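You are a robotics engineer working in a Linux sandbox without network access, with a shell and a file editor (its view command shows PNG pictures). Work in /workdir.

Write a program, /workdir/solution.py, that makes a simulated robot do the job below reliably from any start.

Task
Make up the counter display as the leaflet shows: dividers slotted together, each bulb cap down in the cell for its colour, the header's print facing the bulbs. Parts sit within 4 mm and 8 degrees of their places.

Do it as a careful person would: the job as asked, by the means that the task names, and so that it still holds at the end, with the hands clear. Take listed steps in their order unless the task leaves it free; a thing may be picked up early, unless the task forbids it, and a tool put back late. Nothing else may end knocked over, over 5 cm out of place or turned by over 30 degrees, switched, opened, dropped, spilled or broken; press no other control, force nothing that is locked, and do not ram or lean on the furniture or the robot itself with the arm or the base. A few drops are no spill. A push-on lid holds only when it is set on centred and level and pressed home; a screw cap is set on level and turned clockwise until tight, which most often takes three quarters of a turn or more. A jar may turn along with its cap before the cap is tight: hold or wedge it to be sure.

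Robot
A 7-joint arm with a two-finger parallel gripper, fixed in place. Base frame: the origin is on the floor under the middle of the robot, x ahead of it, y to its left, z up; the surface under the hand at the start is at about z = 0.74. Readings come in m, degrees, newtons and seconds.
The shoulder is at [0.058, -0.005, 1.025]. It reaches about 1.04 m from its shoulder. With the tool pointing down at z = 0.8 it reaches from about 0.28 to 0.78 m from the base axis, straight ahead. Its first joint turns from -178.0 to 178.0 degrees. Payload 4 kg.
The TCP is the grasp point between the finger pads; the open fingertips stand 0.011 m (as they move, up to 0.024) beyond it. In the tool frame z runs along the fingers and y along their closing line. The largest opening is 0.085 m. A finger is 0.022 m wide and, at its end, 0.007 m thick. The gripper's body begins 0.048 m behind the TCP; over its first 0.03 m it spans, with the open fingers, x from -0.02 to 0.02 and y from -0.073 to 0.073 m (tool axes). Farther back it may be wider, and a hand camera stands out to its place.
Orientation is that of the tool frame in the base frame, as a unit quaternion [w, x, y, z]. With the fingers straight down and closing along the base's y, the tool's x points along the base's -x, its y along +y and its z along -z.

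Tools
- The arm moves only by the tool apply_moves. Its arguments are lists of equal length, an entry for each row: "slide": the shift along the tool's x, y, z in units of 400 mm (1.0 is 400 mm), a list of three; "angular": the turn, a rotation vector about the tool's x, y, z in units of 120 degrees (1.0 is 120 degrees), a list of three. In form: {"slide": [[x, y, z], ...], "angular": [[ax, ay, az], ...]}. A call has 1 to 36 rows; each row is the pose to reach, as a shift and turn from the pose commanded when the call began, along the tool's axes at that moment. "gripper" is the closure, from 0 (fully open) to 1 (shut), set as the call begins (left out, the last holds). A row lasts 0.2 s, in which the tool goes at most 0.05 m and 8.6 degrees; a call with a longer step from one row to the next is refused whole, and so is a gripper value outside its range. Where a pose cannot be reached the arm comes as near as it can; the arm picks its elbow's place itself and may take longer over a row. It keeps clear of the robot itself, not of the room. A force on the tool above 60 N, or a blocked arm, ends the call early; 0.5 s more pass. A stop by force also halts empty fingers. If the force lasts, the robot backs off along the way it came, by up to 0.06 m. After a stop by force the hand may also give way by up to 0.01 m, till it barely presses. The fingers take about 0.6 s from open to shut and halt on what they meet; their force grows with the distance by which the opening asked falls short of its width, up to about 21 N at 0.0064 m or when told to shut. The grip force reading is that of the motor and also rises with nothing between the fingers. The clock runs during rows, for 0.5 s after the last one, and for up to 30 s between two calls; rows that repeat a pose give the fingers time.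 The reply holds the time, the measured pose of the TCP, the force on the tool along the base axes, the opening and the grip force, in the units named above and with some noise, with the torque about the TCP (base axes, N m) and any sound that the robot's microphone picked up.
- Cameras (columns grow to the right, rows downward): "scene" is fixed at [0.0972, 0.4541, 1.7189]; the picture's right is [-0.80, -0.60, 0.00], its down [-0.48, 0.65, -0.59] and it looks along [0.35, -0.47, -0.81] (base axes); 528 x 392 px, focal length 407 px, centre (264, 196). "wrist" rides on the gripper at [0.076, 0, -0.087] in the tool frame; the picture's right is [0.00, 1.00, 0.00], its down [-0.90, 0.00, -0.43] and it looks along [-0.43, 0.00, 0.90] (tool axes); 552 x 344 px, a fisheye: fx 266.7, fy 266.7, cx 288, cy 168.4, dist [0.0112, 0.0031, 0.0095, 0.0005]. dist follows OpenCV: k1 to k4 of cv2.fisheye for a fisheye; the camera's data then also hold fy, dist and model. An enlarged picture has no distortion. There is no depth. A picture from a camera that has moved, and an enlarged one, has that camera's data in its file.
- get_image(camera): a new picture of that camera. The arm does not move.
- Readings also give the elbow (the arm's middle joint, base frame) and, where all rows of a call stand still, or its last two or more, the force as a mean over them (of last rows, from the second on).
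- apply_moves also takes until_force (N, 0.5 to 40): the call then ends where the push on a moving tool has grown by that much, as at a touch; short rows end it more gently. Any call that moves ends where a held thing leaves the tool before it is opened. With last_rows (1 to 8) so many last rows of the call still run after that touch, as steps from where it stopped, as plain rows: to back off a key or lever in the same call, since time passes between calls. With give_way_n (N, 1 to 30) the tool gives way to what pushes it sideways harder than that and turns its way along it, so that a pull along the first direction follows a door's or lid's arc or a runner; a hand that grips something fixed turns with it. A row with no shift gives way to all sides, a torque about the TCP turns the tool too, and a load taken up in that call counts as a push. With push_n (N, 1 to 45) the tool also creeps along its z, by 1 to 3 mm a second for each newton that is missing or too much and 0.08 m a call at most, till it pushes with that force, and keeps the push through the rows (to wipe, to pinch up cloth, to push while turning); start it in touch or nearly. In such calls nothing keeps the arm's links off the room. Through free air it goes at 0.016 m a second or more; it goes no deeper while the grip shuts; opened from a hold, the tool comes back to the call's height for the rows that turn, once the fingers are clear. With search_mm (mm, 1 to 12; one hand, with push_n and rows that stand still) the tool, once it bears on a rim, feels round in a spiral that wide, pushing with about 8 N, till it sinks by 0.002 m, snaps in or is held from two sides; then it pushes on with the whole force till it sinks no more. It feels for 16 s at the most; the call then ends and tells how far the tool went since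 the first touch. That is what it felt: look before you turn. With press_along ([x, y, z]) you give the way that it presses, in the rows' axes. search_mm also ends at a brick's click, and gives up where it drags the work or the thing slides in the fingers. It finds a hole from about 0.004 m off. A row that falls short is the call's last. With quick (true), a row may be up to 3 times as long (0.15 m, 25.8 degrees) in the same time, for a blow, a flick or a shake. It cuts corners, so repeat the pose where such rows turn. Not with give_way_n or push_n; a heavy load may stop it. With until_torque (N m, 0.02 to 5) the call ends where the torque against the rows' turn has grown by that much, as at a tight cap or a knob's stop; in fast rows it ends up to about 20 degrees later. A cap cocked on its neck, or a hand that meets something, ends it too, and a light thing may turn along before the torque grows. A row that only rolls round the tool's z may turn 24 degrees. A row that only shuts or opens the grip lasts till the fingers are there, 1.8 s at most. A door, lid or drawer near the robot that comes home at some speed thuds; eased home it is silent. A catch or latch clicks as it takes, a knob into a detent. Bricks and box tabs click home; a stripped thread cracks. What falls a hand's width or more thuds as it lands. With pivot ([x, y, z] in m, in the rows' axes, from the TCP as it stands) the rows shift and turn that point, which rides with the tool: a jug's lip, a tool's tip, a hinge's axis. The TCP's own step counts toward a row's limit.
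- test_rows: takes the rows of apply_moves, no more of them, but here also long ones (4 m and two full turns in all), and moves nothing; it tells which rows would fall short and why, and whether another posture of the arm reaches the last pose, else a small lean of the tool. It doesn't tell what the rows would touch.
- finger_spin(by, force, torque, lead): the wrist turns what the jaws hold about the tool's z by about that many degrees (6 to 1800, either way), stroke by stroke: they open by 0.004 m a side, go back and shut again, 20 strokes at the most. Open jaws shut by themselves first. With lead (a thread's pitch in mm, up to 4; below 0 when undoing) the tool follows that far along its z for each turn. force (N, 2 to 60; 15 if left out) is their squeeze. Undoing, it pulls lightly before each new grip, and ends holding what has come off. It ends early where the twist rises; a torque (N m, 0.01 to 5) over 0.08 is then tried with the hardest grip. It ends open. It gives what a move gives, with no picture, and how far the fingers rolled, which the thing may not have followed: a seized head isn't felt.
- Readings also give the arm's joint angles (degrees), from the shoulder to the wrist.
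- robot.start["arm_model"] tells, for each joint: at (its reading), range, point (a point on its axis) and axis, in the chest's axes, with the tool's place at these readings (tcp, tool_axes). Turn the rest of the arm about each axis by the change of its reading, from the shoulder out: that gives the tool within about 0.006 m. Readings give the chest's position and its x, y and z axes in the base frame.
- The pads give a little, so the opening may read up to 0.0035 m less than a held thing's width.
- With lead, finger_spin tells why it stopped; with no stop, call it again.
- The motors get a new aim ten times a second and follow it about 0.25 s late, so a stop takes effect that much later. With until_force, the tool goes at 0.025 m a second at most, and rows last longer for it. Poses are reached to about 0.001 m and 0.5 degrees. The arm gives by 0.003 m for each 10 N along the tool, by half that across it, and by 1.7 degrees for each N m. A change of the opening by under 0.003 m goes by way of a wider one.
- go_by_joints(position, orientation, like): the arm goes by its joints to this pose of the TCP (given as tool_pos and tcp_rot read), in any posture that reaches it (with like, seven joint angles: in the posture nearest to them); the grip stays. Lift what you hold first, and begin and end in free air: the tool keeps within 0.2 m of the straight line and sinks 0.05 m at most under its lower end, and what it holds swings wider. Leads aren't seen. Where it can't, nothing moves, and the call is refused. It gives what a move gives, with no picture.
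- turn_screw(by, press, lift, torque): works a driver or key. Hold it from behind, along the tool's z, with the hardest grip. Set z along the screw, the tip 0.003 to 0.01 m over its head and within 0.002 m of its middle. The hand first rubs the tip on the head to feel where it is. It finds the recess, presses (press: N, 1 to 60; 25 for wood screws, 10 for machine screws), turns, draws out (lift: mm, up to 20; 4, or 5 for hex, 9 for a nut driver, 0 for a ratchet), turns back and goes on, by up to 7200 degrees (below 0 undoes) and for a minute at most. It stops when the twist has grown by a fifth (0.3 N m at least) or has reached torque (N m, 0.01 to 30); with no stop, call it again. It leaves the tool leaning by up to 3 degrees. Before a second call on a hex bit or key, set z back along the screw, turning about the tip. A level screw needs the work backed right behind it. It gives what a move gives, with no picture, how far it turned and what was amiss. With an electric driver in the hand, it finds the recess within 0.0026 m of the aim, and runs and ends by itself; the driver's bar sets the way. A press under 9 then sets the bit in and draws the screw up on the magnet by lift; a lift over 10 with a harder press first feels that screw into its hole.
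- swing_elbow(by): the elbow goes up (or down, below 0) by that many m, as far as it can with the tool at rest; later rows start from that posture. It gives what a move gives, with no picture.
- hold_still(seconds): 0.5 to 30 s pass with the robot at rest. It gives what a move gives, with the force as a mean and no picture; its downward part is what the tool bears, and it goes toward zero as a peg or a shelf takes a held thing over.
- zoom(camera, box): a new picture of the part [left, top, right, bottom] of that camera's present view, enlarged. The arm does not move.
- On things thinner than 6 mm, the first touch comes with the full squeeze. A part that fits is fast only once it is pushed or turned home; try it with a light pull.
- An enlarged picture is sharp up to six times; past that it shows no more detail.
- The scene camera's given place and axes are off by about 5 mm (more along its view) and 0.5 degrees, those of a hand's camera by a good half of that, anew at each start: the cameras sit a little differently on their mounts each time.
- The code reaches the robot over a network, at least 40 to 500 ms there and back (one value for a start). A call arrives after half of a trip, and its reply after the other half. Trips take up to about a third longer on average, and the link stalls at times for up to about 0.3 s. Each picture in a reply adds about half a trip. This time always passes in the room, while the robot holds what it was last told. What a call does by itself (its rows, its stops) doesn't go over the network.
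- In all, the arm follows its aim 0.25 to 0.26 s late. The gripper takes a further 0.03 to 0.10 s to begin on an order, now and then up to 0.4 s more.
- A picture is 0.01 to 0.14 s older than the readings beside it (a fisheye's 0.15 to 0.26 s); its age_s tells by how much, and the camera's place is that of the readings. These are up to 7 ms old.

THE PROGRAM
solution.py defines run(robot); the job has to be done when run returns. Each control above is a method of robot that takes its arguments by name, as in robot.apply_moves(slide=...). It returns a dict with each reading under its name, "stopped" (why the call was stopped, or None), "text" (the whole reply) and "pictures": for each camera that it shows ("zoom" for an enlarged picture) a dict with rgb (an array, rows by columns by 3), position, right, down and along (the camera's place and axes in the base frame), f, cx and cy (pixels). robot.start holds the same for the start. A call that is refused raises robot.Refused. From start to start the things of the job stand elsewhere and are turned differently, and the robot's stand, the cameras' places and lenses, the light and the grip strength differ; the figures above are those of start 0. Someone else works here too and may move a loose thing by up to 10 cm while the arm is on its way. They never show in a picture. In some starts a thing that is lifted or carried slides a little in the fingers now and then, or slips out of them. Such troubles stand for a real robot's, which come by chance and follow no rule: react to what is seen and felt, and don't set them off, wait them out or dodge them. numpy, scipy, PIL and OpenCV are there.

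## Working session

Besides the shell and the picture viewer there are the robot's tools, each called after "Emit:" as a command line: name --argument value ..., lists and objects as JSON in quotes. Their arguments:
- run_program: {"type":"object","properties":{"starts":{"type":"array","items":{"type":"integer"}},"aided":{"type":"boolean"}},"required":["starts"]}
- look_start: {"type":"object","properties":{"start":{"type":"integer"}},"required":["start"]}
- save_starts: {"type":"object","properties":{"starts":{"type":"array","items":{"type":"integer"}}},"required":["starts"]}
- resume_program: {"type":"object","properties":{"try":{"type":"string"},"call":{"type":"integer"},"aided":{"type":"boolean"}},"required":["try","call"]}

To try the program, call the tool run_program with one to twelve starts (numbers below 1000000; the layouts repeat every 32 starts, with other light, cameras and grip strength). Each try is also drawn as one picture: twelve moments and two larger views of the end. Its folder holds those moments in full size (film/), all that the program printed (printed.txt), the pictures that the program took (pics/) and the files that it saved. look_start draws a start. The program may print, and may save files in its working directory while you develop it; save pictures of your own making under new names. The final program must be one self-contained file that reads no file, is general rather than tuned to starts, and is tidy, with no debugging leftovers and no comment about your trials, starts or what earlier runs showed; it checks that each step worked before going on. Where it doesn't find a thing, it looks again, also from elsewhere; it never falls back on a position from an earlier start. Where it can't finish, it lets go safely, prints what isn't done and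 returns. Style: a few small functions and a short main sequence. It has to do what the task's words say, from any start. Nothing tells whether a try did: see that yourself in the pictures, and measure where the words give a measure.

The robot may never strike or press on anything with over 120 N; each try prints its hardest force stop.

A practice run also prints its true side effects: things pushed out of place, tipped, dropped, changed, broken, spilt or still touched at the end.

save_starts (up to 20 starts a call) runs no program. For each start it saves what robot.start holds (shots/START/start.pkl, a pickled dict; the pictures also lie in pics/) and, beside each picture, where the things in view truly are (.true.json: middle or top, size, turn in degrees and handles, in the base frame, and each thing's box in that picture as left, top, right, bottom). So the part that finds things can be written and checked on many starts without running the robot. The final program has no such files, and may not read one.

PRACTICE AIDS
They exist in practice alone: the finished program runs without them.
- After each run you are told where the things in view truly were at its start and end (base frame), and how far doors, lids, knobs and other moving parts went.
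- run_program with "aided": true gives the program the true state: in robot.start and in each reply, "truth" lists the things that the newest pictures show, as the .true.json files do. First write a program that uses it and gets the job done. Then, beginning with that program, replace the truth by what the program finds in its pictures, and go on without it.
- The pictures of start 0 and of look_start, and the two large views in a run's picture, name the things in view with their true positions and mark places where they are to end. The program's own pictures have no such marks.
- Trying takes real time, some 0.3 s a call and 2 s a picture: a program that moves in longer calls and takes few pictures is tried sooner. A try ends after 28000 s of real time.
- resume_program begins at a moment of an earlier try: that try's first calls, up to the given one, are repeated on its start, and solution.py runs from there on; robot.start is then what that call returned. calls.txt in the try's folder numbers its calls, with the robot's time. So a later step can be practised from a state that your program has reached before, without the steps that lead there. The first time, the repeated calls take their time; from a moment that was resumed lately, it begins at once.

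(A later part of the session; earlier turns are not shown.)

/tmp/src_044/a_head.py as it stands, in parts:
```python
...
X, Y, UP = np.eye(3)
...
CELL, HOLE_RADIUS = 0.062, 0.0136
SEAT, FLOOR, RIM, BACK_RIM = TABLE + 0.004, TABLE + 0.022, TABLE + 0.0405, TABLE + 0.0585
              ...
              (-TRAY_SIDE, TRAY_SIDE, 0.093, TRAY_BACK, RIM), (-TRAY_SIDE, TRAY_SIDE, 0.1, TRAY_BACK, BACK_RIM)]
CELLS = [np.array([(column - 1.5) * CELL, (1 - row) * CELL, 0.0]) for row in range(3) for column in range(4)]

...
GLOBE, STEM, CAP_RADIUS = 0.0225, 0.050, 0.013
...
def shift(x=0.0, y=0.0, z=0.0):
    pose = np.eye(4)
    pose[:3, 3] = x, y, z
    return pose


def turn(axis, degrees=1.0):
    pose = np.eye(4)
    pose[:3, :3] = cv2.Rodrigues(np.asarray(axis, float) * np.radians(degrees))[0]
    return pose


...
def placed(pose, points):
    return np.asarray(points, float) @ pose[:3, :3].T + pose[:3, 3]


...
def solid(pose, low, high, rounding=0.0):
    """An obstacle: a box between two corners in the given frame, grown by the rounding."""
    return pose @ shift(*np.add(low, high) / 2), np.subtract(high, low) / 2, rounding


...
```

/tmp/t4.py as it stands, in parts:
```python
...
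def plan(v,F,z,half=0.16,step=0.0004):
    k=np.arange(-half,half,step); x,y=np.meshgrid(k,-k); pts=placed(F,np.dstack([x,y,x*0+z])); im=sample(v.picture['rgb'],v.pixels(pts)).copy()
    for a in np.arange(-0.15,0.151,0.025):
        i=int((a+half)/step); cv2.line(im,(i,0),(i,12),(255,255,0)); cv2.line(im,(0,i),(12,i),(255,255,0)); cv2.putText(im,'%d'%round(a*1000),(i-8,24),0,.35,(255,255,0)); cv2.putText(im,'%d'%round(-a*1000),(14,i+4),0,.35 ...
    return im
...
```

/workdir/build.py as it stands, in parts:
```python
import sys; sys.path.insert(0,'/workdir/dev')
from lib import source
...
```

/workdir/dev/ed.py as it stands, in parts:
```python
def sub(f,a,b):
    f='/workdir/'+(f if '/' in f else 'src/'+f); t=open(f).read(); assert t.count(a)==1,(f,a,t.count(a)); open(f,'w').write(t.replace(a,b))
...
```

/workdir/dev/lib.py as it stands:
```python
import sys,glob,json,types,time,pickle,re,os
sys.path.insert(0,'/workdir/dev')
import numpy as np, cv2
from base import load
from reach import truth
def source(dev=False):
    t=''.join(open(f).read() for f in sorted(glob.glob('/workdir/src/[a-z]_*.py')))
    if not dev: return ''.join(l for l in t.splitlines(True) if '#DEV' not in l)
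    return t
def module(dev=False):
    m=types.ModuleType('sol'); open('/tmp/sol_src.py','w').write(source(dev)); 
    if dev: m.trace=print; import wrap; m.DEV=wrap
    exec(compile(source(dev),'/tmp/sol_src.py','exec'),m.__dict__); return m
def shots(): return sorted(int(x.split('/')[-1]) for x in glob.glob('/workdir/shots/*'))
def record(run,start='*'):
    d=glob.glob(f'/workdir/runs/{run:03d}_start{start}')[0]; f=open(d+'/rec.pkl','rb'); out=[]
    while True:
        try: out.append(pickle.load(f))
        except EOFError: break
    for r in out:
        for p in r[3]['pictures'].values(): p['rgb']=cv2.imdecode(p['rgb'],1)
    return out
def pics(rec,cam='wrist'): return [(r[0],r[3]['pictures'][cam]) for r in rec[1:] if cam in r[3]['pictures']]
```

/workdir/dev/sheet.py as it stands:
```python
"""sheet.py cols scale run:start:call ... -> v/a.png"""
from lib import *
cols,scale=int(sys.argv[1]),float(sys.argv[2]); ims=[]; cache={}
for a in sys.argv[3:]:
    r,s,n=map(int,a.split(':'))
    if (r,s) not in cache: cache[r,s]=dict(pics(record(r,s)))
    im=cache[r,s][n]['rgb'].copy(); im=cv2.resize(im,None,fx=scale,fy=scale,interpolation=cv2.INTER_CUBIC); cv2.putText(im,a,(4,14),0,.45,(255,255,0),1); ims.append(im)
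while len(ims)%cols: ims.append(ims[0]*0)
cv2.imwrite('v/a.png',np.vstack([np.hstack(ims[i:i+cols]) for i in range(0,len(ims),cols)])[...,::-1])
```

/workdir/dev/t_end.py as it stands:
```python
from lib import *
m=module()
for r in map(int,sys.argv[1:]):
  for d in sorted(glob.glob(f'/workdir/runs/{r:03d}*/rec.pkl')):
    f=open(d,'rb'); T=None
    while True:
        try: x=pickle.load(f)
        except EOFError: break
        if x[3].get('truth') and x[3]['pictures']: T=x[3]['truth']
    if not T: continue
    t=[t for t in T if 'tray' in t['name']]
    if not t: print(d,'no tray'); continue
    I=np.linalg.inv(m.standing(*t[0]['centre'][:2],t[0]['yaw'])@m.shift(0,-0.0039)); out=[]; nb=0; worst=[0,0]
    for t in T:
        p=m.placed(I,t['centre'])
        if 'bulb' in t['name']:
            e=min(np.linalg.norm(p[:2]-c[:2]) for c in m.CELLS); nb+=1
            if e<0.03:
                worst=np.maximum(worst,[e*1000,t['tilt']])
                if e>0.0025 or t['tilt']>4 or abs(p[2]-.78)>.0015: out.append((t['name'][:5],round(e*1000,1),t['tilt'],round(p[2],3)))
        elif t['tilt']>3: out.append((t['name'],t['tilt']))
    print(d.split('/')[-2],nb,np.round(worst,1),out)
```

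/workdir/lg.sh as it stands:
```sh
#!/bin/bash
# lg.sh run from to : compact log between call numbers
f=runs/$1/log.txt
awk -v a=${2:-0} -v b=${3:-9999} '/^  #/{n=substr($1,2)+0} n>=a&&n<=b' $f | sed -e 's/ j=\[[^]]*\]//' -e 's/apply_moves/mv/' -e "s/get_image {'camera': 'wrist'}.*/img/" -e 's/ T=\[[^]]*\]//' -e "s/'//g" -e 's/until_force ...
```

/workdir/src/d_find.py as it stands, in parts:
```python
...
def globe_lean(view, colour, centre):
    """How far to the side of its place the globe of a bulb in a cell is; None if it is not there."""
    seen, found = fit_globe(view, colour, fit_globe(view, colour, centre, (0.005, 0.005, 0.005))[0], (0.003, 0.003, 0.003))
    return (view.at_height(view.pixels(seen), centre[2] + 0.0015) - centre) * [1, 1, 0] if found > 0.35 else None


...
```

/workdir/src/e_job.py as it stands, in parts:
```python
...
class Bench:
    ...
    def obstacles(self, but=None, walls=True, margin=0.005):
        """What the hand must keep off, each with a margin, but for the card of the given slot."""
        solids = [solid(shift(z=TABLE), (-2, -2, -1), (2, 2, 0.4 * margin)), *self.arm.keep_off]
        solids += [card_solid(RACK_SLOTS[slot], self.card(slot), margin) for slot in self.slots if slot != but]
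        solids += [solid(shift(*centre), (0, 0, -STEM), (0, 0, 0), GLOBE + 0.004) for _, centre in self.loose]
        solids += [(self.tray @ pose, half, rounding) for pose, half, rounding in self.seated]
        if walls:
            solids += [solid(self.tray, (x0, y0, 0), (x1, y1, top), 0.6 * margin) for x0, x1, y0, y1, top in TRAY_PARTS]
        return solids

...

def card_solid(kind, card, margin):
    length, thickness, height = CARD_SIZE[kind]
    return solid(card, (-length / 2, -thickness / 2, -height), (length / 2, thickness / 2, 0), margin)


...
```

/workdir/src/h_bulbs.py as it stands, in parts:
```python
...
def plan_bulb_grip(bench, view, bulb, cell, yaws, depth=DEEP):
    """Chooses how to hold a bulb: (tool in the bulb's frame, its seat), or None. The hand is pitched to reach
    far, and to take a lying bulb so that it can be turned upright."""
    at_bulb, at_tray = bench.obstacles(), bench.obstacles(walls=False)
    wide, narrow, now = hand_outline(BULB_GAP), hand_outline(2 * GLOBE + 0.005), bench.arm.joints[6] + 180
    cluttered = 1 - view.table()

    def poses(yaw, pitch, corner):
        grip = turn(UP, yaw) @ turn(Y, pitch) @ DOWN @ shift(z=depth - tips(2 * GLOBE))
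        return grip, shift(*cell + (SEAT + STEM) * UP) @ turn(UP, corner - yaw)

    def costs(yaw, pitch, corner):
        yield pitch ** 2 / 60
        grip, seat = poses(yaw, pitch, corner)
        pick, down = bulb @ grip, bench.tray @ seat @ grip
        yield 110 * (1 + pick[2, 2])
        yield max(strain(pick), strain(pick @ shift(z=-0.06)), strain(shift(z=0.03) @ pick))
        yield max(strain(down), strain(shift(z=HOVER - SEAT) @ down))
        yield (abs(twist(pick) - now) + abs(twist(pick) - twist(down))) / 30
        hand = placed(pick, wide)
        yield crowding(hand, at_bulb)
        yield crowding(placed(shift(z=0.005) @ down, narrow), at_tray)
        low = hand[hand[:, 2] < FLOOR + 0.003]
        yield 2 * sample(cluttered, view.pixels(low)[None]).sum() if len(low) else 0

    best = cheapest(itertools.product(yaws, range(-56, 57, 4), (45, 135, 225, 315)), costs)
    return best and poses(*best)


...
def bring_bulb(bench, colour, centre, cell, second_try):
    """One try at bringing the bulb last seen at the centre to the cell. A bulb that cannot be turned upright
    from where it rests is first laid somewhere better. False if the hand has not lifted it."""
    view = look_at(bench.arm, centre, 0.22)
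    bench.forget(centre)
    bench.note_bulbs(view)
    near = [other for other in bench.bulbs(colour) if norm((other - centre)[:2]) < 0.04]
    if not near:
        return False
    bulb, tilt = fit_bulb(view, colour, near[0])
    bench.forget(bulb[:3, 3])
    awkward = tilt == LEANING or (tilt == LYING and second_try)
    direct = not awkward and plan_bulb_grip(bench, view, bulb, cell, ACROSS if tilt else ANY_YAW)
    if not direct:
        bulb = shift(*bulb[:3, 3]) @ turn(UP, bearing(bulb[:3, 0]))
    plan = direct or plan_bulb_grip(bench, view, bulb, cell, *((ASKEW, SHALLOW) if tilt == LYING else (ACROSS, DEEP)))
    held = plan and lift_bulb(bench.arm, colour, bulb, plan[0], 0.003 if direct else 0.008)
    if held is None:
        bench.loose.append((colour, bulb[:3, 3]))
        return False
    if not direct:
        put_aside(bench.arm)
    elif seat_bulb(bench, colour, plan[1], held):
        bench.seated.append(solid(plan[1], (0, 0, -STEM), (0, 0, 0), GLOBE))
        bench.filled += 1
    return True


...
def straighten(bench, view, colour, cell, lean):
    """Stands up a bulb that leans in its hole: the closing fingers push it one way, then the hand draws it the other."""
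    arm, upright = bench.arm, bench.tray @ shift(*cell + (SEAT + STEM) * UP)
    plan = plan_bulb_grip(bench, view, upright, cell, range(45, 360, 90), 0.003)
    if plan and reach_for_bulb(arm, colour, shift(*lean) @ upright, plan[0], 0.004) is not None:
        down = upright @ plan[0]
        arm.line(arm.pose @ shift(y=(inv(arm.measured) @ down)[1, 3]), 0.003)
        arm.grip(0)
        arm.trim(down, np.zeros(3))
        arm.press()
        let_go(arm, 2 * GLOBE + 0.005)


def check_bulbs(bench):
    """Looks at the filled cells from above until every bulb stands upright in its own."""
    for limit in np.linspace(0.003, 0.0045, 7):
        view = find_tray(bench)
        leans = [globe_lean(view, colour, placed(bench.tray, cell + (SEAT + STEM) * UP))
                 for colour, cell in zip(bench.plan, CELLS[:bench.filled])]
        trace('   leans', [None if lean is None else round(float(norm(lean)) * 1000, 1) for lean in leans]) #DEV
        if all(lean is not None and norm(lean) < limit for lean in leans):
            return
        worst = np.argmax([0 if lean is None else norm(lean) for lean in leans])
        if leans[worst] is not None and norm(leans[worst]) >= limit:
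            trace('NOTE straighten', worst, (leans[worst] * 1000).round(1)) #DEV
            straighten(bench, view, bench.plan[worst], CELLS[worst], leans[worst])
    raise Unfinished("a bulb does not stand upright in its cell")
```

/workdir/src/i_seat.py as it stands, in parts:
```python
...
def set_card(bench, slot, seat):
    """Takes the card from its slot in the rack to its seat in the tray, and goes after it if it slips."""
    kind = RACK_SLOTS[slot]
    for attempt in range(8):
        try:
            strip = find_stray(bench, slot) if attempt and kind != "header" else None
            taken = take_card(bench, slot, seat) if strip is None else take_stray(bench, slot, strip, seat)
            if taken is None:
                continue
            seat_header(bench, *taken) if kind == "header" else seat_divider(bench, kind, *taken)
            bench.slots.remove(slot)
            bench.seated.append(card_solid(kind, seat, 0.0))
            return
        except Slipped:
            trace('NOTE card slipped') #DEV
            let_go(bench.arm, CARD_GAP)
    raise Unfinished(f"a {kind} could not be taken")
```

```bash
cd /workdir && for s in 160 162 186; do grep -n "leans\|straighten\|off centre\|seated miss\|GRIP.*)" runs/045_start$s/log.txt | tail -32 | cut -c1-150; echo; done; ./lg.sh 045_start160 128 150 190
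```

```text
24:GRIP (np.float64(-0.052000000000000005), 0, 0, 0, 0) 4.294143394393757
54:GRIP (np.float64(-0.052000000000000005), 0, 0, 21, 0) 17.271497753054348
84:GRIP (-0.014, 0, 0, 0, 180) 3.0841491518713
113:GRIP (-0.014, 0, 0, 0, 180) 2.9124985579678078
143:GRIP (-0.014, 0, 0, 0, 180) 2.7511625555096644
173:GRIP (120, 0, 225) 2.0760618944343467
193:   off centre [-0.2  0.1 -0.1]
199:   seated miss [ 3.7 -2.9 -2.1]
204:GRIP (135, 0, 225) 1.7812437566344603
225:   off centre [-0.4  0.1 -0.2]
231:   seated miss [-0.4  1.1  0.5]
236:GRIP (120, 0, 225) 0.09124619710115857
255:   off centre [-0.   0.5  0.2]
263:   seated miss [-6.  -4.9  0.2]
268:GRIP (105, 0, 225) 0.4428009575867026
289:   off centre [-0.6 -0.7 -0.1]
299:   seated miss [ 4.9  3.9 -0.4]
306:   leans [0.8, 0.8, 9.5, 4.2]
307:NOTE straighten 2 [-7.8 -5.4  0. ]
311:   leans [0.9, 0.9, 9.5, 4.1]
312:NOTE straighten 2 [-7.7 -5.6  0. ]
316:   leans [0.9, 0.6, 9.3, 4.3]
317:NOTE straighten 2 [-7.5 -5.6  0. ]
321:   leans [0.1, 0.6, 9.3, 4.6]
322:NOTE straighten 2 [-7.4 -5.7  0. ]
326:   leans [0.2, 0.6, 9.1, 4.4]
327:NOTE straighten 2 [-7.4 -5.4  0. ]
331:   leans [0.7, 0.6, 9.5, 4.5]
332:NOTE straighten 2 [-7.6 -5.7  0. ]
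336:   leans [0.6, 0.6, 9.4, 4.4]
337:NOTE straighten 2 [-7.6 -5.5  0. ]

24:GRIP (np.float64(0.05199999999999996), 180, 0, 0, 0) 3.9125822179275955
54:GRIP (np.float64(-0.052000000000000005), 0, 0, 21, 0) 16.60198459168961
84:GRIP (-0.014, 0, 0, 0, 180) 3.512189825499858
114:GRIP (-0.014, 0, 0, 0, 180) 3.4051631650269805
142:GRIP (-0.014, 0, 0, 0, 180) 3.2652311618660708
172:GRIP (210, 0, 315) 1.2883663806451173
192:   off centre [ 0.3  1.1 -0. ]
200:   seated miss [ 0.6  0.8 -0.5]
205:GRIP (225, 0, 315) 0.39911458620128426
223:   off centre [-0.5 -0.4 -0.4]
229:   seated miss [-2.1 -3.2  1.7]
234:GRIP (270, 0, 315) 0.5705719736981659
250:   off centre [-0.6 -0.3  0.1]
260:   seated miss [ 6.8 -2.4  0.4]
265:GRIP (240, 0, 315) 0.46616240509621415
284:   off centre [ 0.1 -0.2 -0. ]
292:   seated miss [-5.8  1.6 -0.4]
299:   leans [0.4, 1.6, 7.9, 6.7]
300:NOTE straighten 2 [ 7.  -3.7  0. ]
304:   leans [0.3, 1.7, 8.0, 6.8]
305:NOTE straighten 2 [ 7.1 -3.8  0. ]
309:   leans [0.4, 1.8, 7.9, 6.9]
310:NOTE straighten 2 [ 7.  -3.6  0. ]
314:   leans [0.2, 1.6, 8.0, 6.8]
315:NOTE straighten 2 [ 7.1 -3.7  0. ]
319:   leans [0.2, 1.6, 7.8, 7.1]
320:NOTE straighten 2 [ 6.9 -3.6  0. ]
324:   leans [0.1, 1.6, 8.0, 6.9]
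325:NOTE straighten 2 [ 7.1 -3.7  0. ]
329:   leans [0.1, 1.6, 8.0, 6.9]
330:NOTE straighten 2 [ 7.  -3.8  0. ]

23:GRIP (np.float64(-0.052000000000000005), 0, 0, 0, 180) 3.8389827829146057
54:GRIP (np.float64(0.05199999999999996), 180, 0, 21, 180) 16.442027060697093
85:GRIP (-0.014, 0, 0, 0, 0) 3.4091853011103823
114:GRIP (-0.014, 0, 0, 0, 0) 3.526591277406069
144:GRIP (0.014, 180, 0, 0, 180) 3.3907942794598007
177:GRIP (240, 0, 135) 0.4276283842419389
196:   off centre [-1.  -0.7  0.1]
203:   seated miss [ 0.2  3.3 -1.7]
208:GRIP (285, 4, 135) 1.27063373979902
228:   off centre [ 0.  -0.1  0.1]
234:   seated miss [-1.2 -7.5  3.1]
239:GRIP (255, 8, 135) 3.1345874210053024
258:   off centre [-0.5 -0.7 -2.9]
267:   seated miss [ 5.9  0.1 -0.2]
272:GRIP (255, 0, 135) 1.3802283611571757
291:   off centre [ 0.4 -0.6  0.1]
300:   seated miss [-3.8  3.3 -1.8]
307:   leans [0.5, 0.8, 0.4, 6.1]
308:NOTE straighten 3 [-6.1 -0.4  0. ]
312:   leans [0.5, 1.2, 0.5, 5.9]
313:NOTE straighten 3 [-5.8 -0.4  0. ]
317:   leans [0.6, 0.8, 0.4, 5.9]
318:NOTE straighten 3 [-5.9 -0.5  0. ]
322:   leans [0.5, 0.8, 0.4, 5.8]
323:NOTE straighten 3 [-5.8 -0.2  0. ]
327:   leans [0.6, 0.6, 0.5, 5.8]
328:NOTE straighten 3 [-5.7 -0.2  0. ]
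332:   leans [0.4, 0.8, 0.6, 5.7]
333:NOTE straighten 3 [-5.7 -0.3  0. ]
337:   leans [0.4, 0.9, 0.5, 5.8]
338:NOTE straighten 3 [-5.8 -0.3  0. ]

  #128 mv {rows: 7} t=277.1 p=[0.6109, 0.0269, 0.8092] F=[2.3, -4.3, 4.7] w=0.0451 g=38.5  
  #129 mv {gripper: 0.412, rows: 1} t=278.8 p=[0.6109, 0.0268, 0.8094] F=[-0.1, 0.3, -0.2] w=0.05 g=0.1  
  #130 mv {rows: 5} t=280.6 p=[0.6068, 0.0302, 0.8557] F=[0.7, 0.1, -0.2] w=0.05 g=0.0  
  #131 img
   globe 0.8541666666666666
   seated miss [-0.4  1.1  0.5]
  #132 mv {rows: 13} t=284.8 p=[0.3358, -0.075, 0.9171] F=[-0.5, -0.2, 0.3] w=0.05 g=0.1  
  #133 img
   cap 76 0.7895 True 0.0 0.0 1.0
   cap 50 0.7895 True 0.0 0.2 1.0
GRIP (120, 0, 225) 0.09124619710115857
  #134 mv {gripper: 0.247, rows: 8} t=288.4 p=[0.3517, -0.1018, 0.8631] F=[-0.1, 1.1, -0.6] w=0.064 g=0.0  
  #135 img
   globe 1.0
   low look miss [-0.1  0.2  0.1] z 0.79
   TRUE bulb err mm [-0.1 -0.5  0. ] tilt 0 yaw 152.0
  #136 mv {uf: 4.0, rows: 12} t=292.2 p=[0.3505, -0.102, 0.8043] F=[0.1, 0.7, 0.4] w=0.064 g=0.1  
  #137 mv {gripper: 1.0, rows: 1} t=294.1 p=[0.3504, -0.1019, 0.8046] F=[0.2, -0.3, -0.1] w=0.0448 g=38.6  
  #138 mv {rows: 6} t=296.1 p=[0.3504, -0.1016, 0.834] F=[0.0, 0.4, -0.2] w=0.0448 g=38.3  
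  #139 mv {rows: 14} t=299.8 p=[0.6109, -0.0385, 0.8922] F=[0.5, 0.1, 0.1] w=0.0448 g=38.5  
  #140 img
   tray fit [-0.0006 -0.0005  0.1811] [18. 24.  0. 14. 65.] [19. 24.  0. 14. 68.]
   globe 0.6041666666666666
   held [ 0. -0. -0.] tray [-0.0006 -0.0005]
   TRUE held bulb moved in hand mm (tool axes) [ 0.2  0.8 -0.4] left after look [ 0.2  0.8 -0.4] tilt 0
  #141 mv {uf: 4.0, rows: 13} t=304.0 p=[0.611, -0.0357, 0.8302] F=[-0.5, -0.1, -0.4] w=0.0448 g=38.6  
  #142 mv {rows: 2} t=305.3 p=[0.6101, -0.0361, 0.8303] F=[-0.3, -0.1, 0.0] w=0.0448 g=38.8  
  #143 mv {uf: 5.0, rows: 9} t=308.0 p=[0.6104, -0.0361, 0.8088] F=[0.4, -0.8, 0.2] w=0.0448 g=38.7 stopped in row 9: force; the commanded pose now lies on the rows line, as far along as the
   short of seat 0.00019654727696694074
   off centre [-0.   0.5  0.2]
  #144 mv {rows: 4} t=309.7 p=[0.6104, -0.0361, 0.8088] F=[-0.6, -0.5, 0.8] w=0.0448 g=38.6  
  #145 mv {gripper: 0.412, rows: 1} t=310.9 p=[0.6105, -0.0361, 0.8088] F=[0.1, -0.5, 0.5] w=0.05 g=0.1  
  #146 mv {rows: 8} t=313.4 p=[0.6037, -0.0425, 0.8089] F=[0.1, -0.6, 0.8] w=0.05 g=0.2  
  #147 mv {gripper: 0.412, rows: 1} t=314.5 p=[0.6037, -0.0424, 0.8089] F=[-0.1, 0.4, 1.7] w=0.05 g=0.3  
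  #148 mv {rows: 5} t=316.3 p=[0.6038, -0.042, 0.8583] F=[-0.2, 0.3, -0.4] w=0.05 g=0.0  
  #149 img
   globe 0.9375
   seated miss [-6.  -4.9  0.2]
  #150 mv {rows: 14} t=320.6 p=[0.4597, -0.3065, 0.9195] F=[0.4, 0.3, 0.0] w=0.05 g=0.1  
```

```bash
cd /workdir && cat > /tmp/e1.py <<'EOF'
import sys; sys.path.insert(0,'/workdir/dev')
from ed import *
sub('a_head.py','''CELLS = [np.array([(column - 1.5) * CELL, (1 - row) * CELL, 0.0]) for row in range(3) for column in range(4)]''',
'''CELLS = [((column - 1.5) * CELL, (1 - row) * CELL, 0.0) for row in range(3) for column in range(4)]''')
sub('e_job.py','''each with a margin, but for the card of the given slot."""''','''each with a margin, but for the card of a given slot or the bulb of a given cell."""''')
sub('e_job.py','''        solids += [solid(shift(*centre), (0, 0, -STEM), (0, 0, 0), GLOBE + 0.004) for _, centre in self.loose]
        solids += [(self.tray @ pose, half, rounding) for pose, half, rounding in self.seated]
''','''        solids += [card_solid(kind, self.tray @ seat, 0.0) for kind, seat in self.seated]
        solids += [bulb_solid(shift(*centre), 0.004) for _, centre in self.loose]
        solids += [bulb_solid(self.tray @ in_cell(cell), 0.0) for cell in CELLS[:self.filled] if cell != but]
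''')
sub('e_job.py','''def card_solid(kind, card, margin):''','''def in_cell(cell):
    return shift(*cell) @ shift(z=SEAT + STEM)


def bulb_solid(bulb, margin):
    return solid(bulb, (0, 0, -STEM), (0, 0, 0), GLOBE + margin)


def card_solid(kind, card, margin):''')
sub('i_seat.py','bench.seated.append(card_solid(kind, seat, 0.0))','bench.seated.append((kind, seat))')
sub('h_bulbs.py','''        bench.seated.append(solid(plan[1], (0, 0, -STEM), (0, 0, 0), GLOBE))
''','')
sub('h_bulbs.py','bench.obstacles(), bench.obstacles(walls=False)','bench.obstacles(cell), bench.obstacles(cell, walls=False)')
sub('h_bulbs.py','shift(*cell + (SEAT + STEM) * UP) @ turn(UP, corner - yaw)','in_cell(cell) @ turn(UP, corner - yaw)')
sub('h_bulbs.py','bench.tray @ shift(*cell + (SEAT + STEM) * UP)','bench.tray @ in_cell(cell)')
sub('h_bulbs.py','''globe_lean(view, colour, placed(bench.tray, cell + (SEAT + STEM) * UP))
                 for''','''globe_lean(view, colour, (bench.tray @ in_cell(cell))[:3, 3])
                 for''')
EOF
python /tmp/e1.py && grep -n "CELLS\|cell " src/*.py | grep -v '"""' | cut -c1-170; python build.py dev/x_tilt.py
```

```text
src/a_head.py:23:CELLS = [((column - 1.5) * CELL, (1 - row) * CELL, 0.0) for row in range(3) for column in range(4)]
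src/d_find.py:6:    strokes((cell + ring(HOLE_RADIUS / np.cos(np.pi / 12), 12) + FLOOR * UP)[::-1], 1) for cell in CELLS])
src/d_find.py:8:OUTLINE_PART = np.repeat(range(5), [24, 24, 24, 24, 12 * len(CELLS)])  # front, right, back and left rim, holes
src/d_find.py:18:    holes = (view.pale(), FLOOR, face, [face], [cell + ring(HOLE_RADIUS, 12) for cell in CELLS])
src/d_find.py:58:    walls = [True, x < TRAY_SIDE, y < TRAY_BACK and filled < len(CELLS), x > -TRAY_SIDE]
src/d_find.py:59:    return np.r_[np.repeat(walls, 24), np.repeat(np.arange(len(CELLS)) >= filled, 12)]
src/d_find.py:158:    plan = placed(shift(z=PLAN_HEIGHT) @ turn(X, 90 - LEAFLET_LEAN), np.array(CELLS) / CELL * PLAN_PITCH)
src/e_job.py:31:        solids += [bulb_solid(self.tray @ in_cell(cell), 0.0) for cell in CELLS[:self.filled] if cell != but]
src/e_job.py:46:        for cell in CELLS[:self.filled]:
src/h_bulbs.py:121:            handled = bring_bulb(bench, colour, known[misses // 2 % len(known)], CELLS[index], misses % 2)
src/h_bulbs.py:152:                 for colour, cell in zip(bench.plan, CELLS[:bench.filled])]
src/h_bulbs.py:159:            straighten(bench, view, bench.plan[worst], CELLS[worst], leans[worst])
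src/z_main.py:35:        left = [RACK_SLOTS[slot] for slot in bench.slots] + ["bulb"] * (len(CELLS) - bench.filled)
1583 lines
```

Emit:
run_program --starts '[160,162,186]' --aided true

```text
start 160: the program ran to its end; ended at 760 s after 370 calls; force stops 0; side effects: none; picture: runs/046_start160/film.png
truly, at the start (base frame, m): display tray middle [0.551, -0.004, 0.769], turned -90.0 degrees; long divider middle [0.588, 0.308, 0.761], turned -91.0 degrees; long divider middle [0.63, 0.307, 0.761], turned -91.0 degrees; short divider middle [0.462, 0.311, 0.761], turned -91.0 degrees; short divider middle [0.504, 0.31, 0.761], turned -91.0 degrees; short divider middle [0.546, 0.309, 0.761], turned -91.0 degrees; header card middle [0.669, 0.306, 0.823], turned -91.0 degrees; yellow party bulb middle [0.586, -0.468, 0.776], turned -158.0 degrees; blue party bulb middle [0.653, -0.403, 0.776], turned -90.0 degrees; green party bulb middle [0.306, -0.331, 0.776], turned -177.0 degrees; red party bulb middle [0.327, -0.252, 0.776], turned -65.0 degrees; blue party bulb middle [0.475, -0.336, 0.78], turned -90.0 degrees; green party bulb middle [0.369, -0.408, 0.776], turned 4.0 degrees; red party bulb middle [0.475, -0.212, 0.78], turned -90.0 degrees; yellow party bulb middle [0.351, -0.102, 0.776], turned 152.0 degrees; green party bulb middle [0.639, -0.277, 0.776], turned 79.0 degrees
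truly, at the end (base frame, m): display tray middle [0.562, -0.009, 0.769], turned -88.0 degrees; long divider middle [0.59, -0.008, 0.775], turned -88.0 degrees; long divider middle [0.528, -0.009, 0.775], turned -88.0 degrees; short divider middle [0.561, -0.071, 0.775], turned -179.0 degrees; short divider middle [0.559, -0.008, 0.775], turned -178.0 degrees; short divider middle [0.557, 0.053, 0.775], turned -178.0 degrees; header card middle [0.657, -0.007, 0.819], turned -88.0 degrees; yellow party bulb middle [0.494, 0.082, 0.78], turned -111.0 degrees; blue party bulb middle [0.555, 0.085, 0.78], turned -43.0 degrees; green party bulb middle [0.558, 0.021, 0.78], turned -130.0 degrees; red party bulb middle [0.499, -0.104, 0.78], turned -34.0 degrees; blue party bulb middle [0.623, -0.101, 0.78], turned -59.0 degrees; green party bulb middle [0.498, -0.041, 0.78], turned 51.0 degrees; red party bulb middle [0.619, 0.024, 0.78], turned -89.0 degrees; yellow party bulb middle [0.622, -0.038, 0.78], turned 166.0 degrees; green party bulb middle [0.618, 0.086, 0.78], turned 98.0 degrees
[('blu', np.float64(2.4), 6), ('yel', np.float64(6.1), 13)]
[]
[]
[]
[]
[]
calls 370 real s 558

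start 162: the program ran to its end; ended at 686 s after 391 calls; force stops 0; side effects: none; picture: runs/046_start162/film.png
truly, at the start (base frame, m): display tray middle [0.367, 0.421, 0.769], turned -56.0 degrees; long divider middle [0.22, 0.688, 0.761], turned -36.0 degrees; long divider middle [0.244, 0.722, 0.761], turned -36.0 degrees; short divider middle [0.146, 0.586, 0.761], turned -36.0 degrees; short divider middle [0.17, 0.62, 0.761], turned -36.0 degrees; short divider middle [0.195, 0.654, 0.761], turned -36.0 degrees; header card middle [0.268, 0.754, 0.823], turned -36.0 degrees; yellow party bulb middle [0.59, 0.233, 0.78], turned -46.0 degrees; blue party bulb middle [0.459, 0.057, 0.776], turned 156.0 degrees; green party bulb middle [0.731, 0.051, 0.776], turned 134.0 degrees; red party bulb middle [0.529, 0.01, 0.776], turned -145.0 degrees; blue party bulb middle [0.615, 0.414, 0.776], turned 146.0 degrees; green party bulb middle [0.718, 0.257, 0.776], turned -157.0 degrees; red party bulb middle [0.267, 0.159, 0.776], turned -3.0 degrees; yellow party bulb middle [0.685, -0.016, 0.776], turned -31.0 degrees; green party bulb middle [0.376, 0.114, 0.776], turned -157.0 degrees
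truly, at the end (base frame, m): display tray middle [0.366, 0.428, 0.769], turned -56.0 degrees; long divider middle [0.389, 0.442, 0.775], turned -56.0 degrees; long divider middle [0.337, 0.408, 0.775], turned -56.0 degrees; short divider middle [0.397, 0.373, 0.775], turned -148.0 degrees; short divider middle [0.363, 0.425, 0.775], turned -148.0 degrees; short divider middle [0.329, 0.477, 0.775], turned 32.0 degrees; header card middle [0.447, 0.479, 0.819], turned -56.0 degrees; yellow party bulb middle [0.415, 0.349, 0.78], turned -11.0 degrees; blue party bulb middle [0.311, 0.503, 0.78], turned -140.0 degrees; green party bulb middle [0.329, 0.366, 0.78], turned -177.0 degrees; red party bulb middle [0.363, 0.314, 0.78], turned -111.0 degrees; blue party bulb middle [0.294, 0.417, 0.78], turned -141.0 degrees; green party bulb middle [0.346, 0.452, 0.78], turned -107.0 degrees; red party bulb middle [0.38, 0.4, 0.78], turned 16.0 degrees; yellow party bulb middle [0.259, 0.469, 0.78], turned 33.0 degrees; green party bulb middle [0.363, 0.537, 0.78], turned -78.0 degrees
[]
[]
[('yel', np.float64(5.1), 12)]
[]
[]
[]
calls 391 real s 546

start 186: the program ran to its end; ended at 799 s after 439 calls; force stops 0; side effects: none; picture: runs/046_start186/film.png
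truly, at the start (base frame, m): display tray middle [0.387, 0.393, 0.769], turned 135.0 degrees; long divider middle [0.224, 0.657, 0.761], turned -19.0 degrees; long divider middle [0.238, 0.697, 0.761], turned -19.0 degrees; short divider middle [0.183, 0.538, 0.761], turned -19.0 degrees; short divider middle [0.197, 0.578, 0.761], turned -19.0 degrees; short divider middle [0.21, 0.617, 0.761], turned -19.0 degrees; header card middle [0.251, 0.734, 0.823], turned -19.0 degrees; yellow party bulb middle [0.661, 0.449, 0.776], turned -130.0 degrees; blue party bulb middle [0.469, 0.102, 0.776], turned 177.0 degrees; green party bulb middle [0.732, 0.169, 0.78], turned -45.0 degrees; red party bulb middle [0.791, 0.263, 0.776], turned 24.0 degrees; blue party bulb middle [0.394, 0.143, 0.776], turned -64.0 degrees; green party bulb middle [0.568, 0.042, 0.776], turned -17.0 degrees; red party bulb middle [0.526, 0.552, 0.776], turned -51.0 degrees; yellow party bulb middle [0.735, 0.332, 0.776], turned -147.0 degrees; green party bulb middle [0.644, 0.081, 0.78], turned -45.0 degrees
truly, at the end (base frame, m): display tray middle [0.378, 0.399, 0.769], turned 137.0 degrees; long divider middle [0.36, 0.379, 0.775], turned -43.0 degrees; long divider middle [0.402, 0.424, 0.775], turned -43.0 degrees; short divider middle [0.336, 0.444, 0.775], turned 47.0 degrees; short divider middle [0.381, 0.401, 0.775], turned 47.0 degrees; short divider middle [0.426, 0.359, 0.775], turned -133.0 degrees; header card middle [0.313, 0.328, 0.819], turned 137.0 degrees; yellow party bulb middle [0.315, 0.378, 0.78], turned -117.0 degrees; blue party bulb middle [0.448, 0.338, 0.78], turned -151.0 degrees; green party bulb middle [0.399, 0.469, 0.78], turned -13.0 degrees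; red party bulb middle [0.354, 0.511, 0.78], turned 24.0 degrees; blue party bulb middle [0.271, 0.419, 0.78], turned -30.0 degrees; green party bulb middle [0.407, 0.293, 0.78], turned 31.0 degrees; red party bulb middle [0.361, 0.335, 0.78], turned -64.0 degrees; yellow party bulb middle [0.311, 0.465, 0.78], turned -118.0 degrees; green party bulb middle [0.403, 0.38, 0.78], turned -14.0 degrees
[('yel', np.float64(6.2), 14), ('blu', np.float64(3.0), 7)]
[]
[('yel', np.float64(3.9), 10)]
[]
[]
[]
calls 439 real s 616
```

```bash
cd /workdir && cp -r src /tmp/src_046; for s in 160 162 186; do grep -n "leans\|straighten" runs/046_start$s/log.txt | cut -c1-150; echo; done; python dev/t_end.py 46; python dev/ev.py 46 | sed -e 's/#[0-9]* short 1[012]; //g' | cut -c1-900
```

```text
302:   leans [0.7, 1.0, 8.9, 3.8]
303:NOTE straighten 2 [-7.2 -5.2  0. ]
321:   leans [0.7, 1.0, 1.4, 0.2]
446:   leans [0.9, 0.8, 0.4, 1.2, 2.0, 1.0, 0.4, 5.8]
447:NOTE straighten 7 [3.7 4.5 0. ]
464:   leans [1.5, 0.9, 0.3, 1.2, 2.0, 1.2, 0.4, 0.7]
602:   leans [1.3, 0.7, 0.4, 0.9, 1.9, 1.4, 0.8, 0.7, 0.4, 0.6, 1.4, 0.2]

307:   leans [0.2, 1.9, 6.3, 6.8]
308:NOTE straighten 3 [-6.7 -0.4  0. ]
325:   leans [0.2, 1.9, 5.9, 0.1]
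326:NOTE straighten 2 [ 5.7 -1.6  0. ]
338:   leans [0.1, 1.8, 6.1, 0.3]
339:NOTE straighten 2 [ 5.8 -1.8  0. ]
354:   leans [0.1, 1.8, 0.6, 0.1]
487:   leans [0.3, 1.7, 1.1, 1.0, 1.4, 0.4, 0.6, 8.3]
488:NOTE straighten 7 [-8.3  0.6  0. ]
505:   leans [0.6, 1.9, 1.1, 0.6, 1.3, 0.3, 0.6, 0.6]
635:   leans [0.3, 2.0, 1.0, 1.2, 0.5, 0.6, 0.6, 1.1, 0.7, 0.6, 0.3, 0.3]

334:   leans [0.8, 1.0, 8.9, 5.6]
335:NOTE straighten 2 [ 8.8 -1.3  0. ]
353:   leans [0.4, 1.0, 0.9, 5.6]
354:NOTE straighten 3 [-5.4 -1.4  0. ]
372:   leans [0.7, 1.0, 0.7, 0.5]
507:   leans [0.6, 1.2, 0.5, 1.0, 1.7, 0.4, 0.4, 7.3]
508:NOTE straighten 7 [-7.1 -1.7  0. ]
524:   leans [0.6, 1.4, 0.4, 0.7, 1.7, 0.6, 0.4, 0.7]
711:   leans [0.9, 1.7, 1.4, 1.1, 2.5, 0.9, 1.3, 1.4, 2.1, 1.4, 0.6, 0.8]

046_start160 9 [1.5 0. ] []
046_start162 9 [1. 0.] []
046_start186 9 [1.7 0. ] []
046_start160 (18 puts): #27 short 14; #28 pressed 0 0; #109 pressed 0 4; #137 tray moved -0.0033 -0.0047; #159 pressed 0 2; #169 straighten 2 [-7.2 -5.2  0. ]; #223 tray moved 0.0045 0.0067; #251 straighten 7 [3.7 4.5 0. ]; #276 pressed 0 7; #277 pressed 0 0; #309 pressed 0 10; #310 pressed 0 1; #329 pressed 0 0; #370 header print 0.7035985
046_start162 (18 puts): #23 slid divider [-3.5  0.2  1.3] tilt 0; #107 pressed 0 0; #138 tray moved  0.0041 -0.006 ; #177 straighten 3 [-6.7 -0.4  0. ]; #189 straighten 2 [ 5.7 -1.6  0. ]; #196 straighten 2 [ 5.8 -1.8  0. ]; #218 pressed 0 0; #248 tray moved -0.0046  0.0037; #279 straighten 7 [-8.3  0.6  0. ]; #302 pressed 0 3; #309 lying bulb at [0.596 0.451 0.762] cap toward 122; #317 pressed 0 1; #333 pressed 0 0; #391 header print 0.71085984
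046_start186 (19 puts): #23 slid divider [ 1.5 -0.5  1.5] tilt 3; #133 tray moved -0.0036  0.0045; #154 slid bulb [ 0.8 -1.6 -0.1] tilt 12; #159 pressed 0 9; #160 pressed 0 9; #161 pressed 1 0; #175 tray moved 0.0052 0.0033; #188 straighten 2 [ 8.8 -1.3  0. ]; #200 straighten 3 [-5.4 -1.4  0. ]; #243 short 8; #244 pressed 0 3; #258 tray moved  0.0049 -0.0061; #261 short 9; #262 pressed 0 0; #288 straighten 7 [-7.1 -1.7  0. ]; #313 free spot (np.float64(0.0669795626815828), array([0.5389, 0.0488, 0.74  ])) 0.06698449; #323 lying bulb at [0.537 0.048 0.762] cap toward 168; #328 notray; #332 notray; #336 notray; #343 pressed 0 1; #362 pressed 0 10; #363 pressed 0 0; #396 pressed 0 10; #397 pressed 0 10; #398 pressed 1 0; #417 slid header [-1.   0.1  5.5] tilt 1; #435 short 6; #439 header print 0.3873772
```

View /workdir/runs/046_start186/film.png

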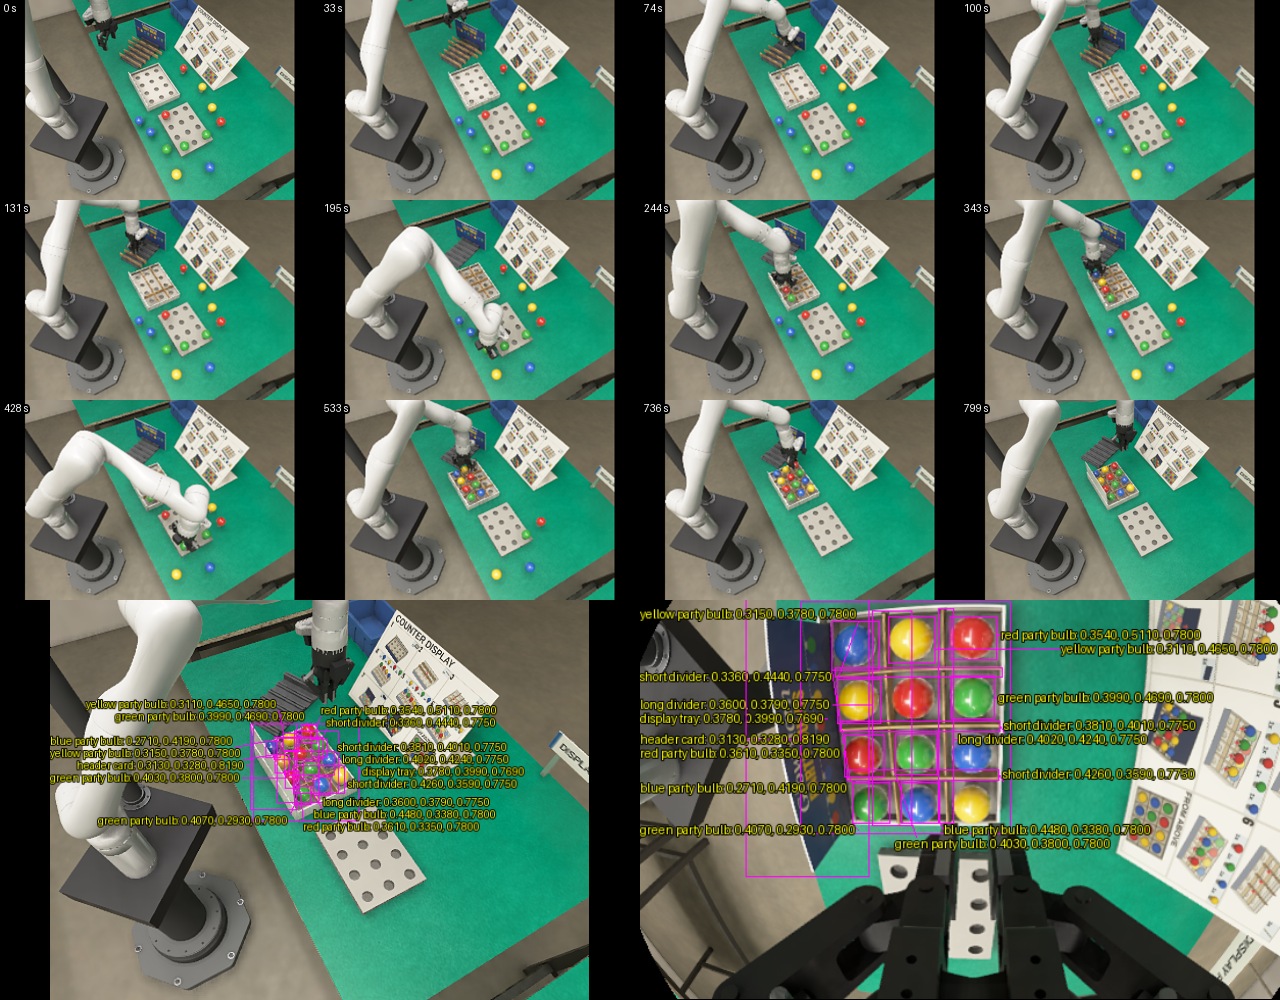

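```bash
cd /workdir && ./lg.sh 046_start162 189 197 170; echo; ./lg.sh 046_start186 323 345 150
```

```text
  #189 img
   tray fit [-0.0005 -0.0058  1.1747] [24. 24. 17. 16. 96.] [24. 24. 17. 16. 96.]
   leans [0.2, 1.9, 5.9, 0.1]
NOTE straighten 2 [ 5.7 -1.6  0. ]
GRIP (315, 0, 315) 19.30827258349482
  #190 mv {gripper: 0.247, rows: 7} t=340.8 p=[0.4359, 0.4216, 0.8712] F=[0.4, -0.2, -0.4] w=0.0645 g=0.1  
  #191 img
   globe 0.9583333333333334
   low look miss [ 0.8 -0.4  0.1] z 0.794
  #192 mv {uf: 4.0, rows: 12} t=344.3 p=[0.4384, 0.4241, 0.8156] F=[0.2, 0.5, 0.4] w=0.0645 g=0.2 stopped in row 12: force; the commanded pose now lies on the rows line, 
  #193 mv {gripper: 0.247, rows: 1} t=345.1 p=[0.4384, 0.4241, 0.8156] F=[0.3, -0.3, 1.0] w=0.0645 g=0.3  
  #194 mv {rows: 5} t=346.6 p=[0.4377, 0.4234, 0.8651] F=[0.4, 0.3, -0.5] w=0.0645 g=0.0  
  #195 mv {rows: 8} t=348.8 p=[0.3588, 0.4021, 0.9992] F=[-0.7, 0.3, -0.1] w=0.0645 g=0.1  
  #196 img
   tray fit [ 0.0006 -0.0045 -0.9689] [24. 24. 17. 17. 96.] [24. 24. 17. 17. 96.]
   leans [0.1, 1.8, 6.1, 0.3]
NOTE straighten 2 [ 5.8 -1.8  0. ]
GRIP (315, 0, 315) 19.43880252049181
  #197 mv {gripper: 0.247, rows: 7} t=351.9 p=[0.4367, 0.422, 0.8722] F=[0.5, -0.1, 0.8] w=0.0645 g=0.0  

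  #323 img
   globe 1.0
NOTE lying bulb at [0.537 0.048 0.762] cap toward 168
   low look miss [-0.   0.6  0.2] z 0.7625
  #324 mv {uf: 4.0, rows: 12} t=594.9 p=[0.5459, 0.0462, 0.7743] F=[0.7, 0.3, 0.2] w=0.0642 g=0.0  
  #325 mv {gripper: 1.0, rows: 1} t=596.6 p=[0.5464, 0.046, 0.7748] F=[1.0, -0.4, 0.2] w=0.0448 g=42.3  
  #326 mv {rows: 6} t=598.5 p=[0.5469, 0.0449, 0.805] F=[0.4, 0.1, -0.4] w=0.0448 g=41.6  
  #327 mv {rows: 19} t=603.1 p=[0.4829, 0.3801, 0.8912] F=[-0.1, 0.1, -0.1] w=0.0448 g=41.6  
  #328 img
   tray fit [ 0.0002 -0.0011  0.1742] [1. 0. 0. 2. 8.] [ 3.  0.  0.  4. 12.]
   globe 0.8125
   held [0.     0.     0.0002] tray None
  #329 mv {rows: 12} t=606.5 p=[0.3743, 0.4057, 0.9999] F=[0.0, -1.6, 0.5] w=0.0448 g=41.9  
  #330 img
   tray fit [ 0.0021 -0.0069 -1.0155] [21.  9. 20. 11. 48.] [21.  9. 22. 11. 48.]
  #331 mv {rows: 12} t=610.1 p=[0.4849, 0.3806, 0.8911] F=[-0.1, -0.4, -0.8] w=0.0448 g=43.1  
  #332 img
   tray fit [-0.0051  0.0019  4.8189] [ 1.  0.  0.  1. 10.] [ 3.  0.  0.  3. 12.]
   globe 0.75
   held [-0.      0.      0.0004] tray None
  #333 mv {rows: 12} t=613.6 p=[0.372, 0.4072, 0.9987] F=[-0.3, 0.6, 0.2] w=0.0448 g=42.4  
  #334 img
   tray fit [-0.0003 -0.0084 -1.0156] [21.  9. 20. 10. 48.] [21.  9. 22. 10. 48.]
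  #335 mv {rows: 12} t=617.1 p=[0.4834, 0.3806, 0.8881] F=[-1.2, -0.4, 0.1] w=0.0448 g=42.2  
  #336 img
   tray fit [-0.0004 -0.0004  0.4054] [1. 0. 0. 1. 9.] [ 3.  0.  0.  3. 13.]
   globe 0.7291666666666666
   held [0.     0.     0.0003] tray None
  #337 mv {rows: 12} t=620.6 p=[0.3734, 0.4086, 0.9988] F=[1.0, 0.0, -0.7] w=0.0448 g=42.5  
  #338 img
   tray fit [ 0.0017 -0.0065 -1.036 ] [21.  8. 21. 10. 48.] [21.  8. 23. 10. 48.]
  #339 mv {uf: 4.0, rows: 36} t=629.0 p=[0.467, 0.3846, 0.8508] F=[0.8, 0.0, -0.7] w=0.0448 g=42.9  
  #340 mv {uf: 4.0, rows: 6} t=630.8 p=[0.4825, 0.3803, 0.8265] F=[0.7, 1.1, 0.0] w=0.0448 g=42.4  
  #341 mv {rows: 2} t=631.9 p=[0.4835, 0.3813, 0.8264] F=[-0.4, 0.0, 0.0] w=0.0448 g=42.3  
  #342 mv {uf: 5.0, rows: 9} t=633.7 p=[0.4846, 0.3809, 0.8158] F=[-0.3, 0.4, 0.8] w=0.0448 g=42.6 stopped in row 6: force; the commanded pose now lie
   short of seat 0.01090245072561602
  #343 mv {push_n: 7, press_along: [(-0.6392117104744022), (0.004644635446059802), (0.7690167856126174)], rows: 6} t=635.6 p=[0.485, 0.3821, 0.8054] F
NOTE pressed 0 1
   off centre [ 1.3  0.8 -0.5]
  #344 mv {rows: 2} t=636.6 p=[0.4849, 0.382, 0.8053] F=[-1.1, 0.1, 10.3] w=0.0448 g=42.5  
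  #345 mv {rows: 2} t=637.7 p=[0.4847, 0.3817, 0.8053] F=[0.4, 2.6, 7.5] w=0.0448 g=42.7  
```

```bash
cd /workdir && python dev/sheet.py 2 1 46:186:328 46:186:330 46:186:332 46:186:439
```

```text
(no output)
```

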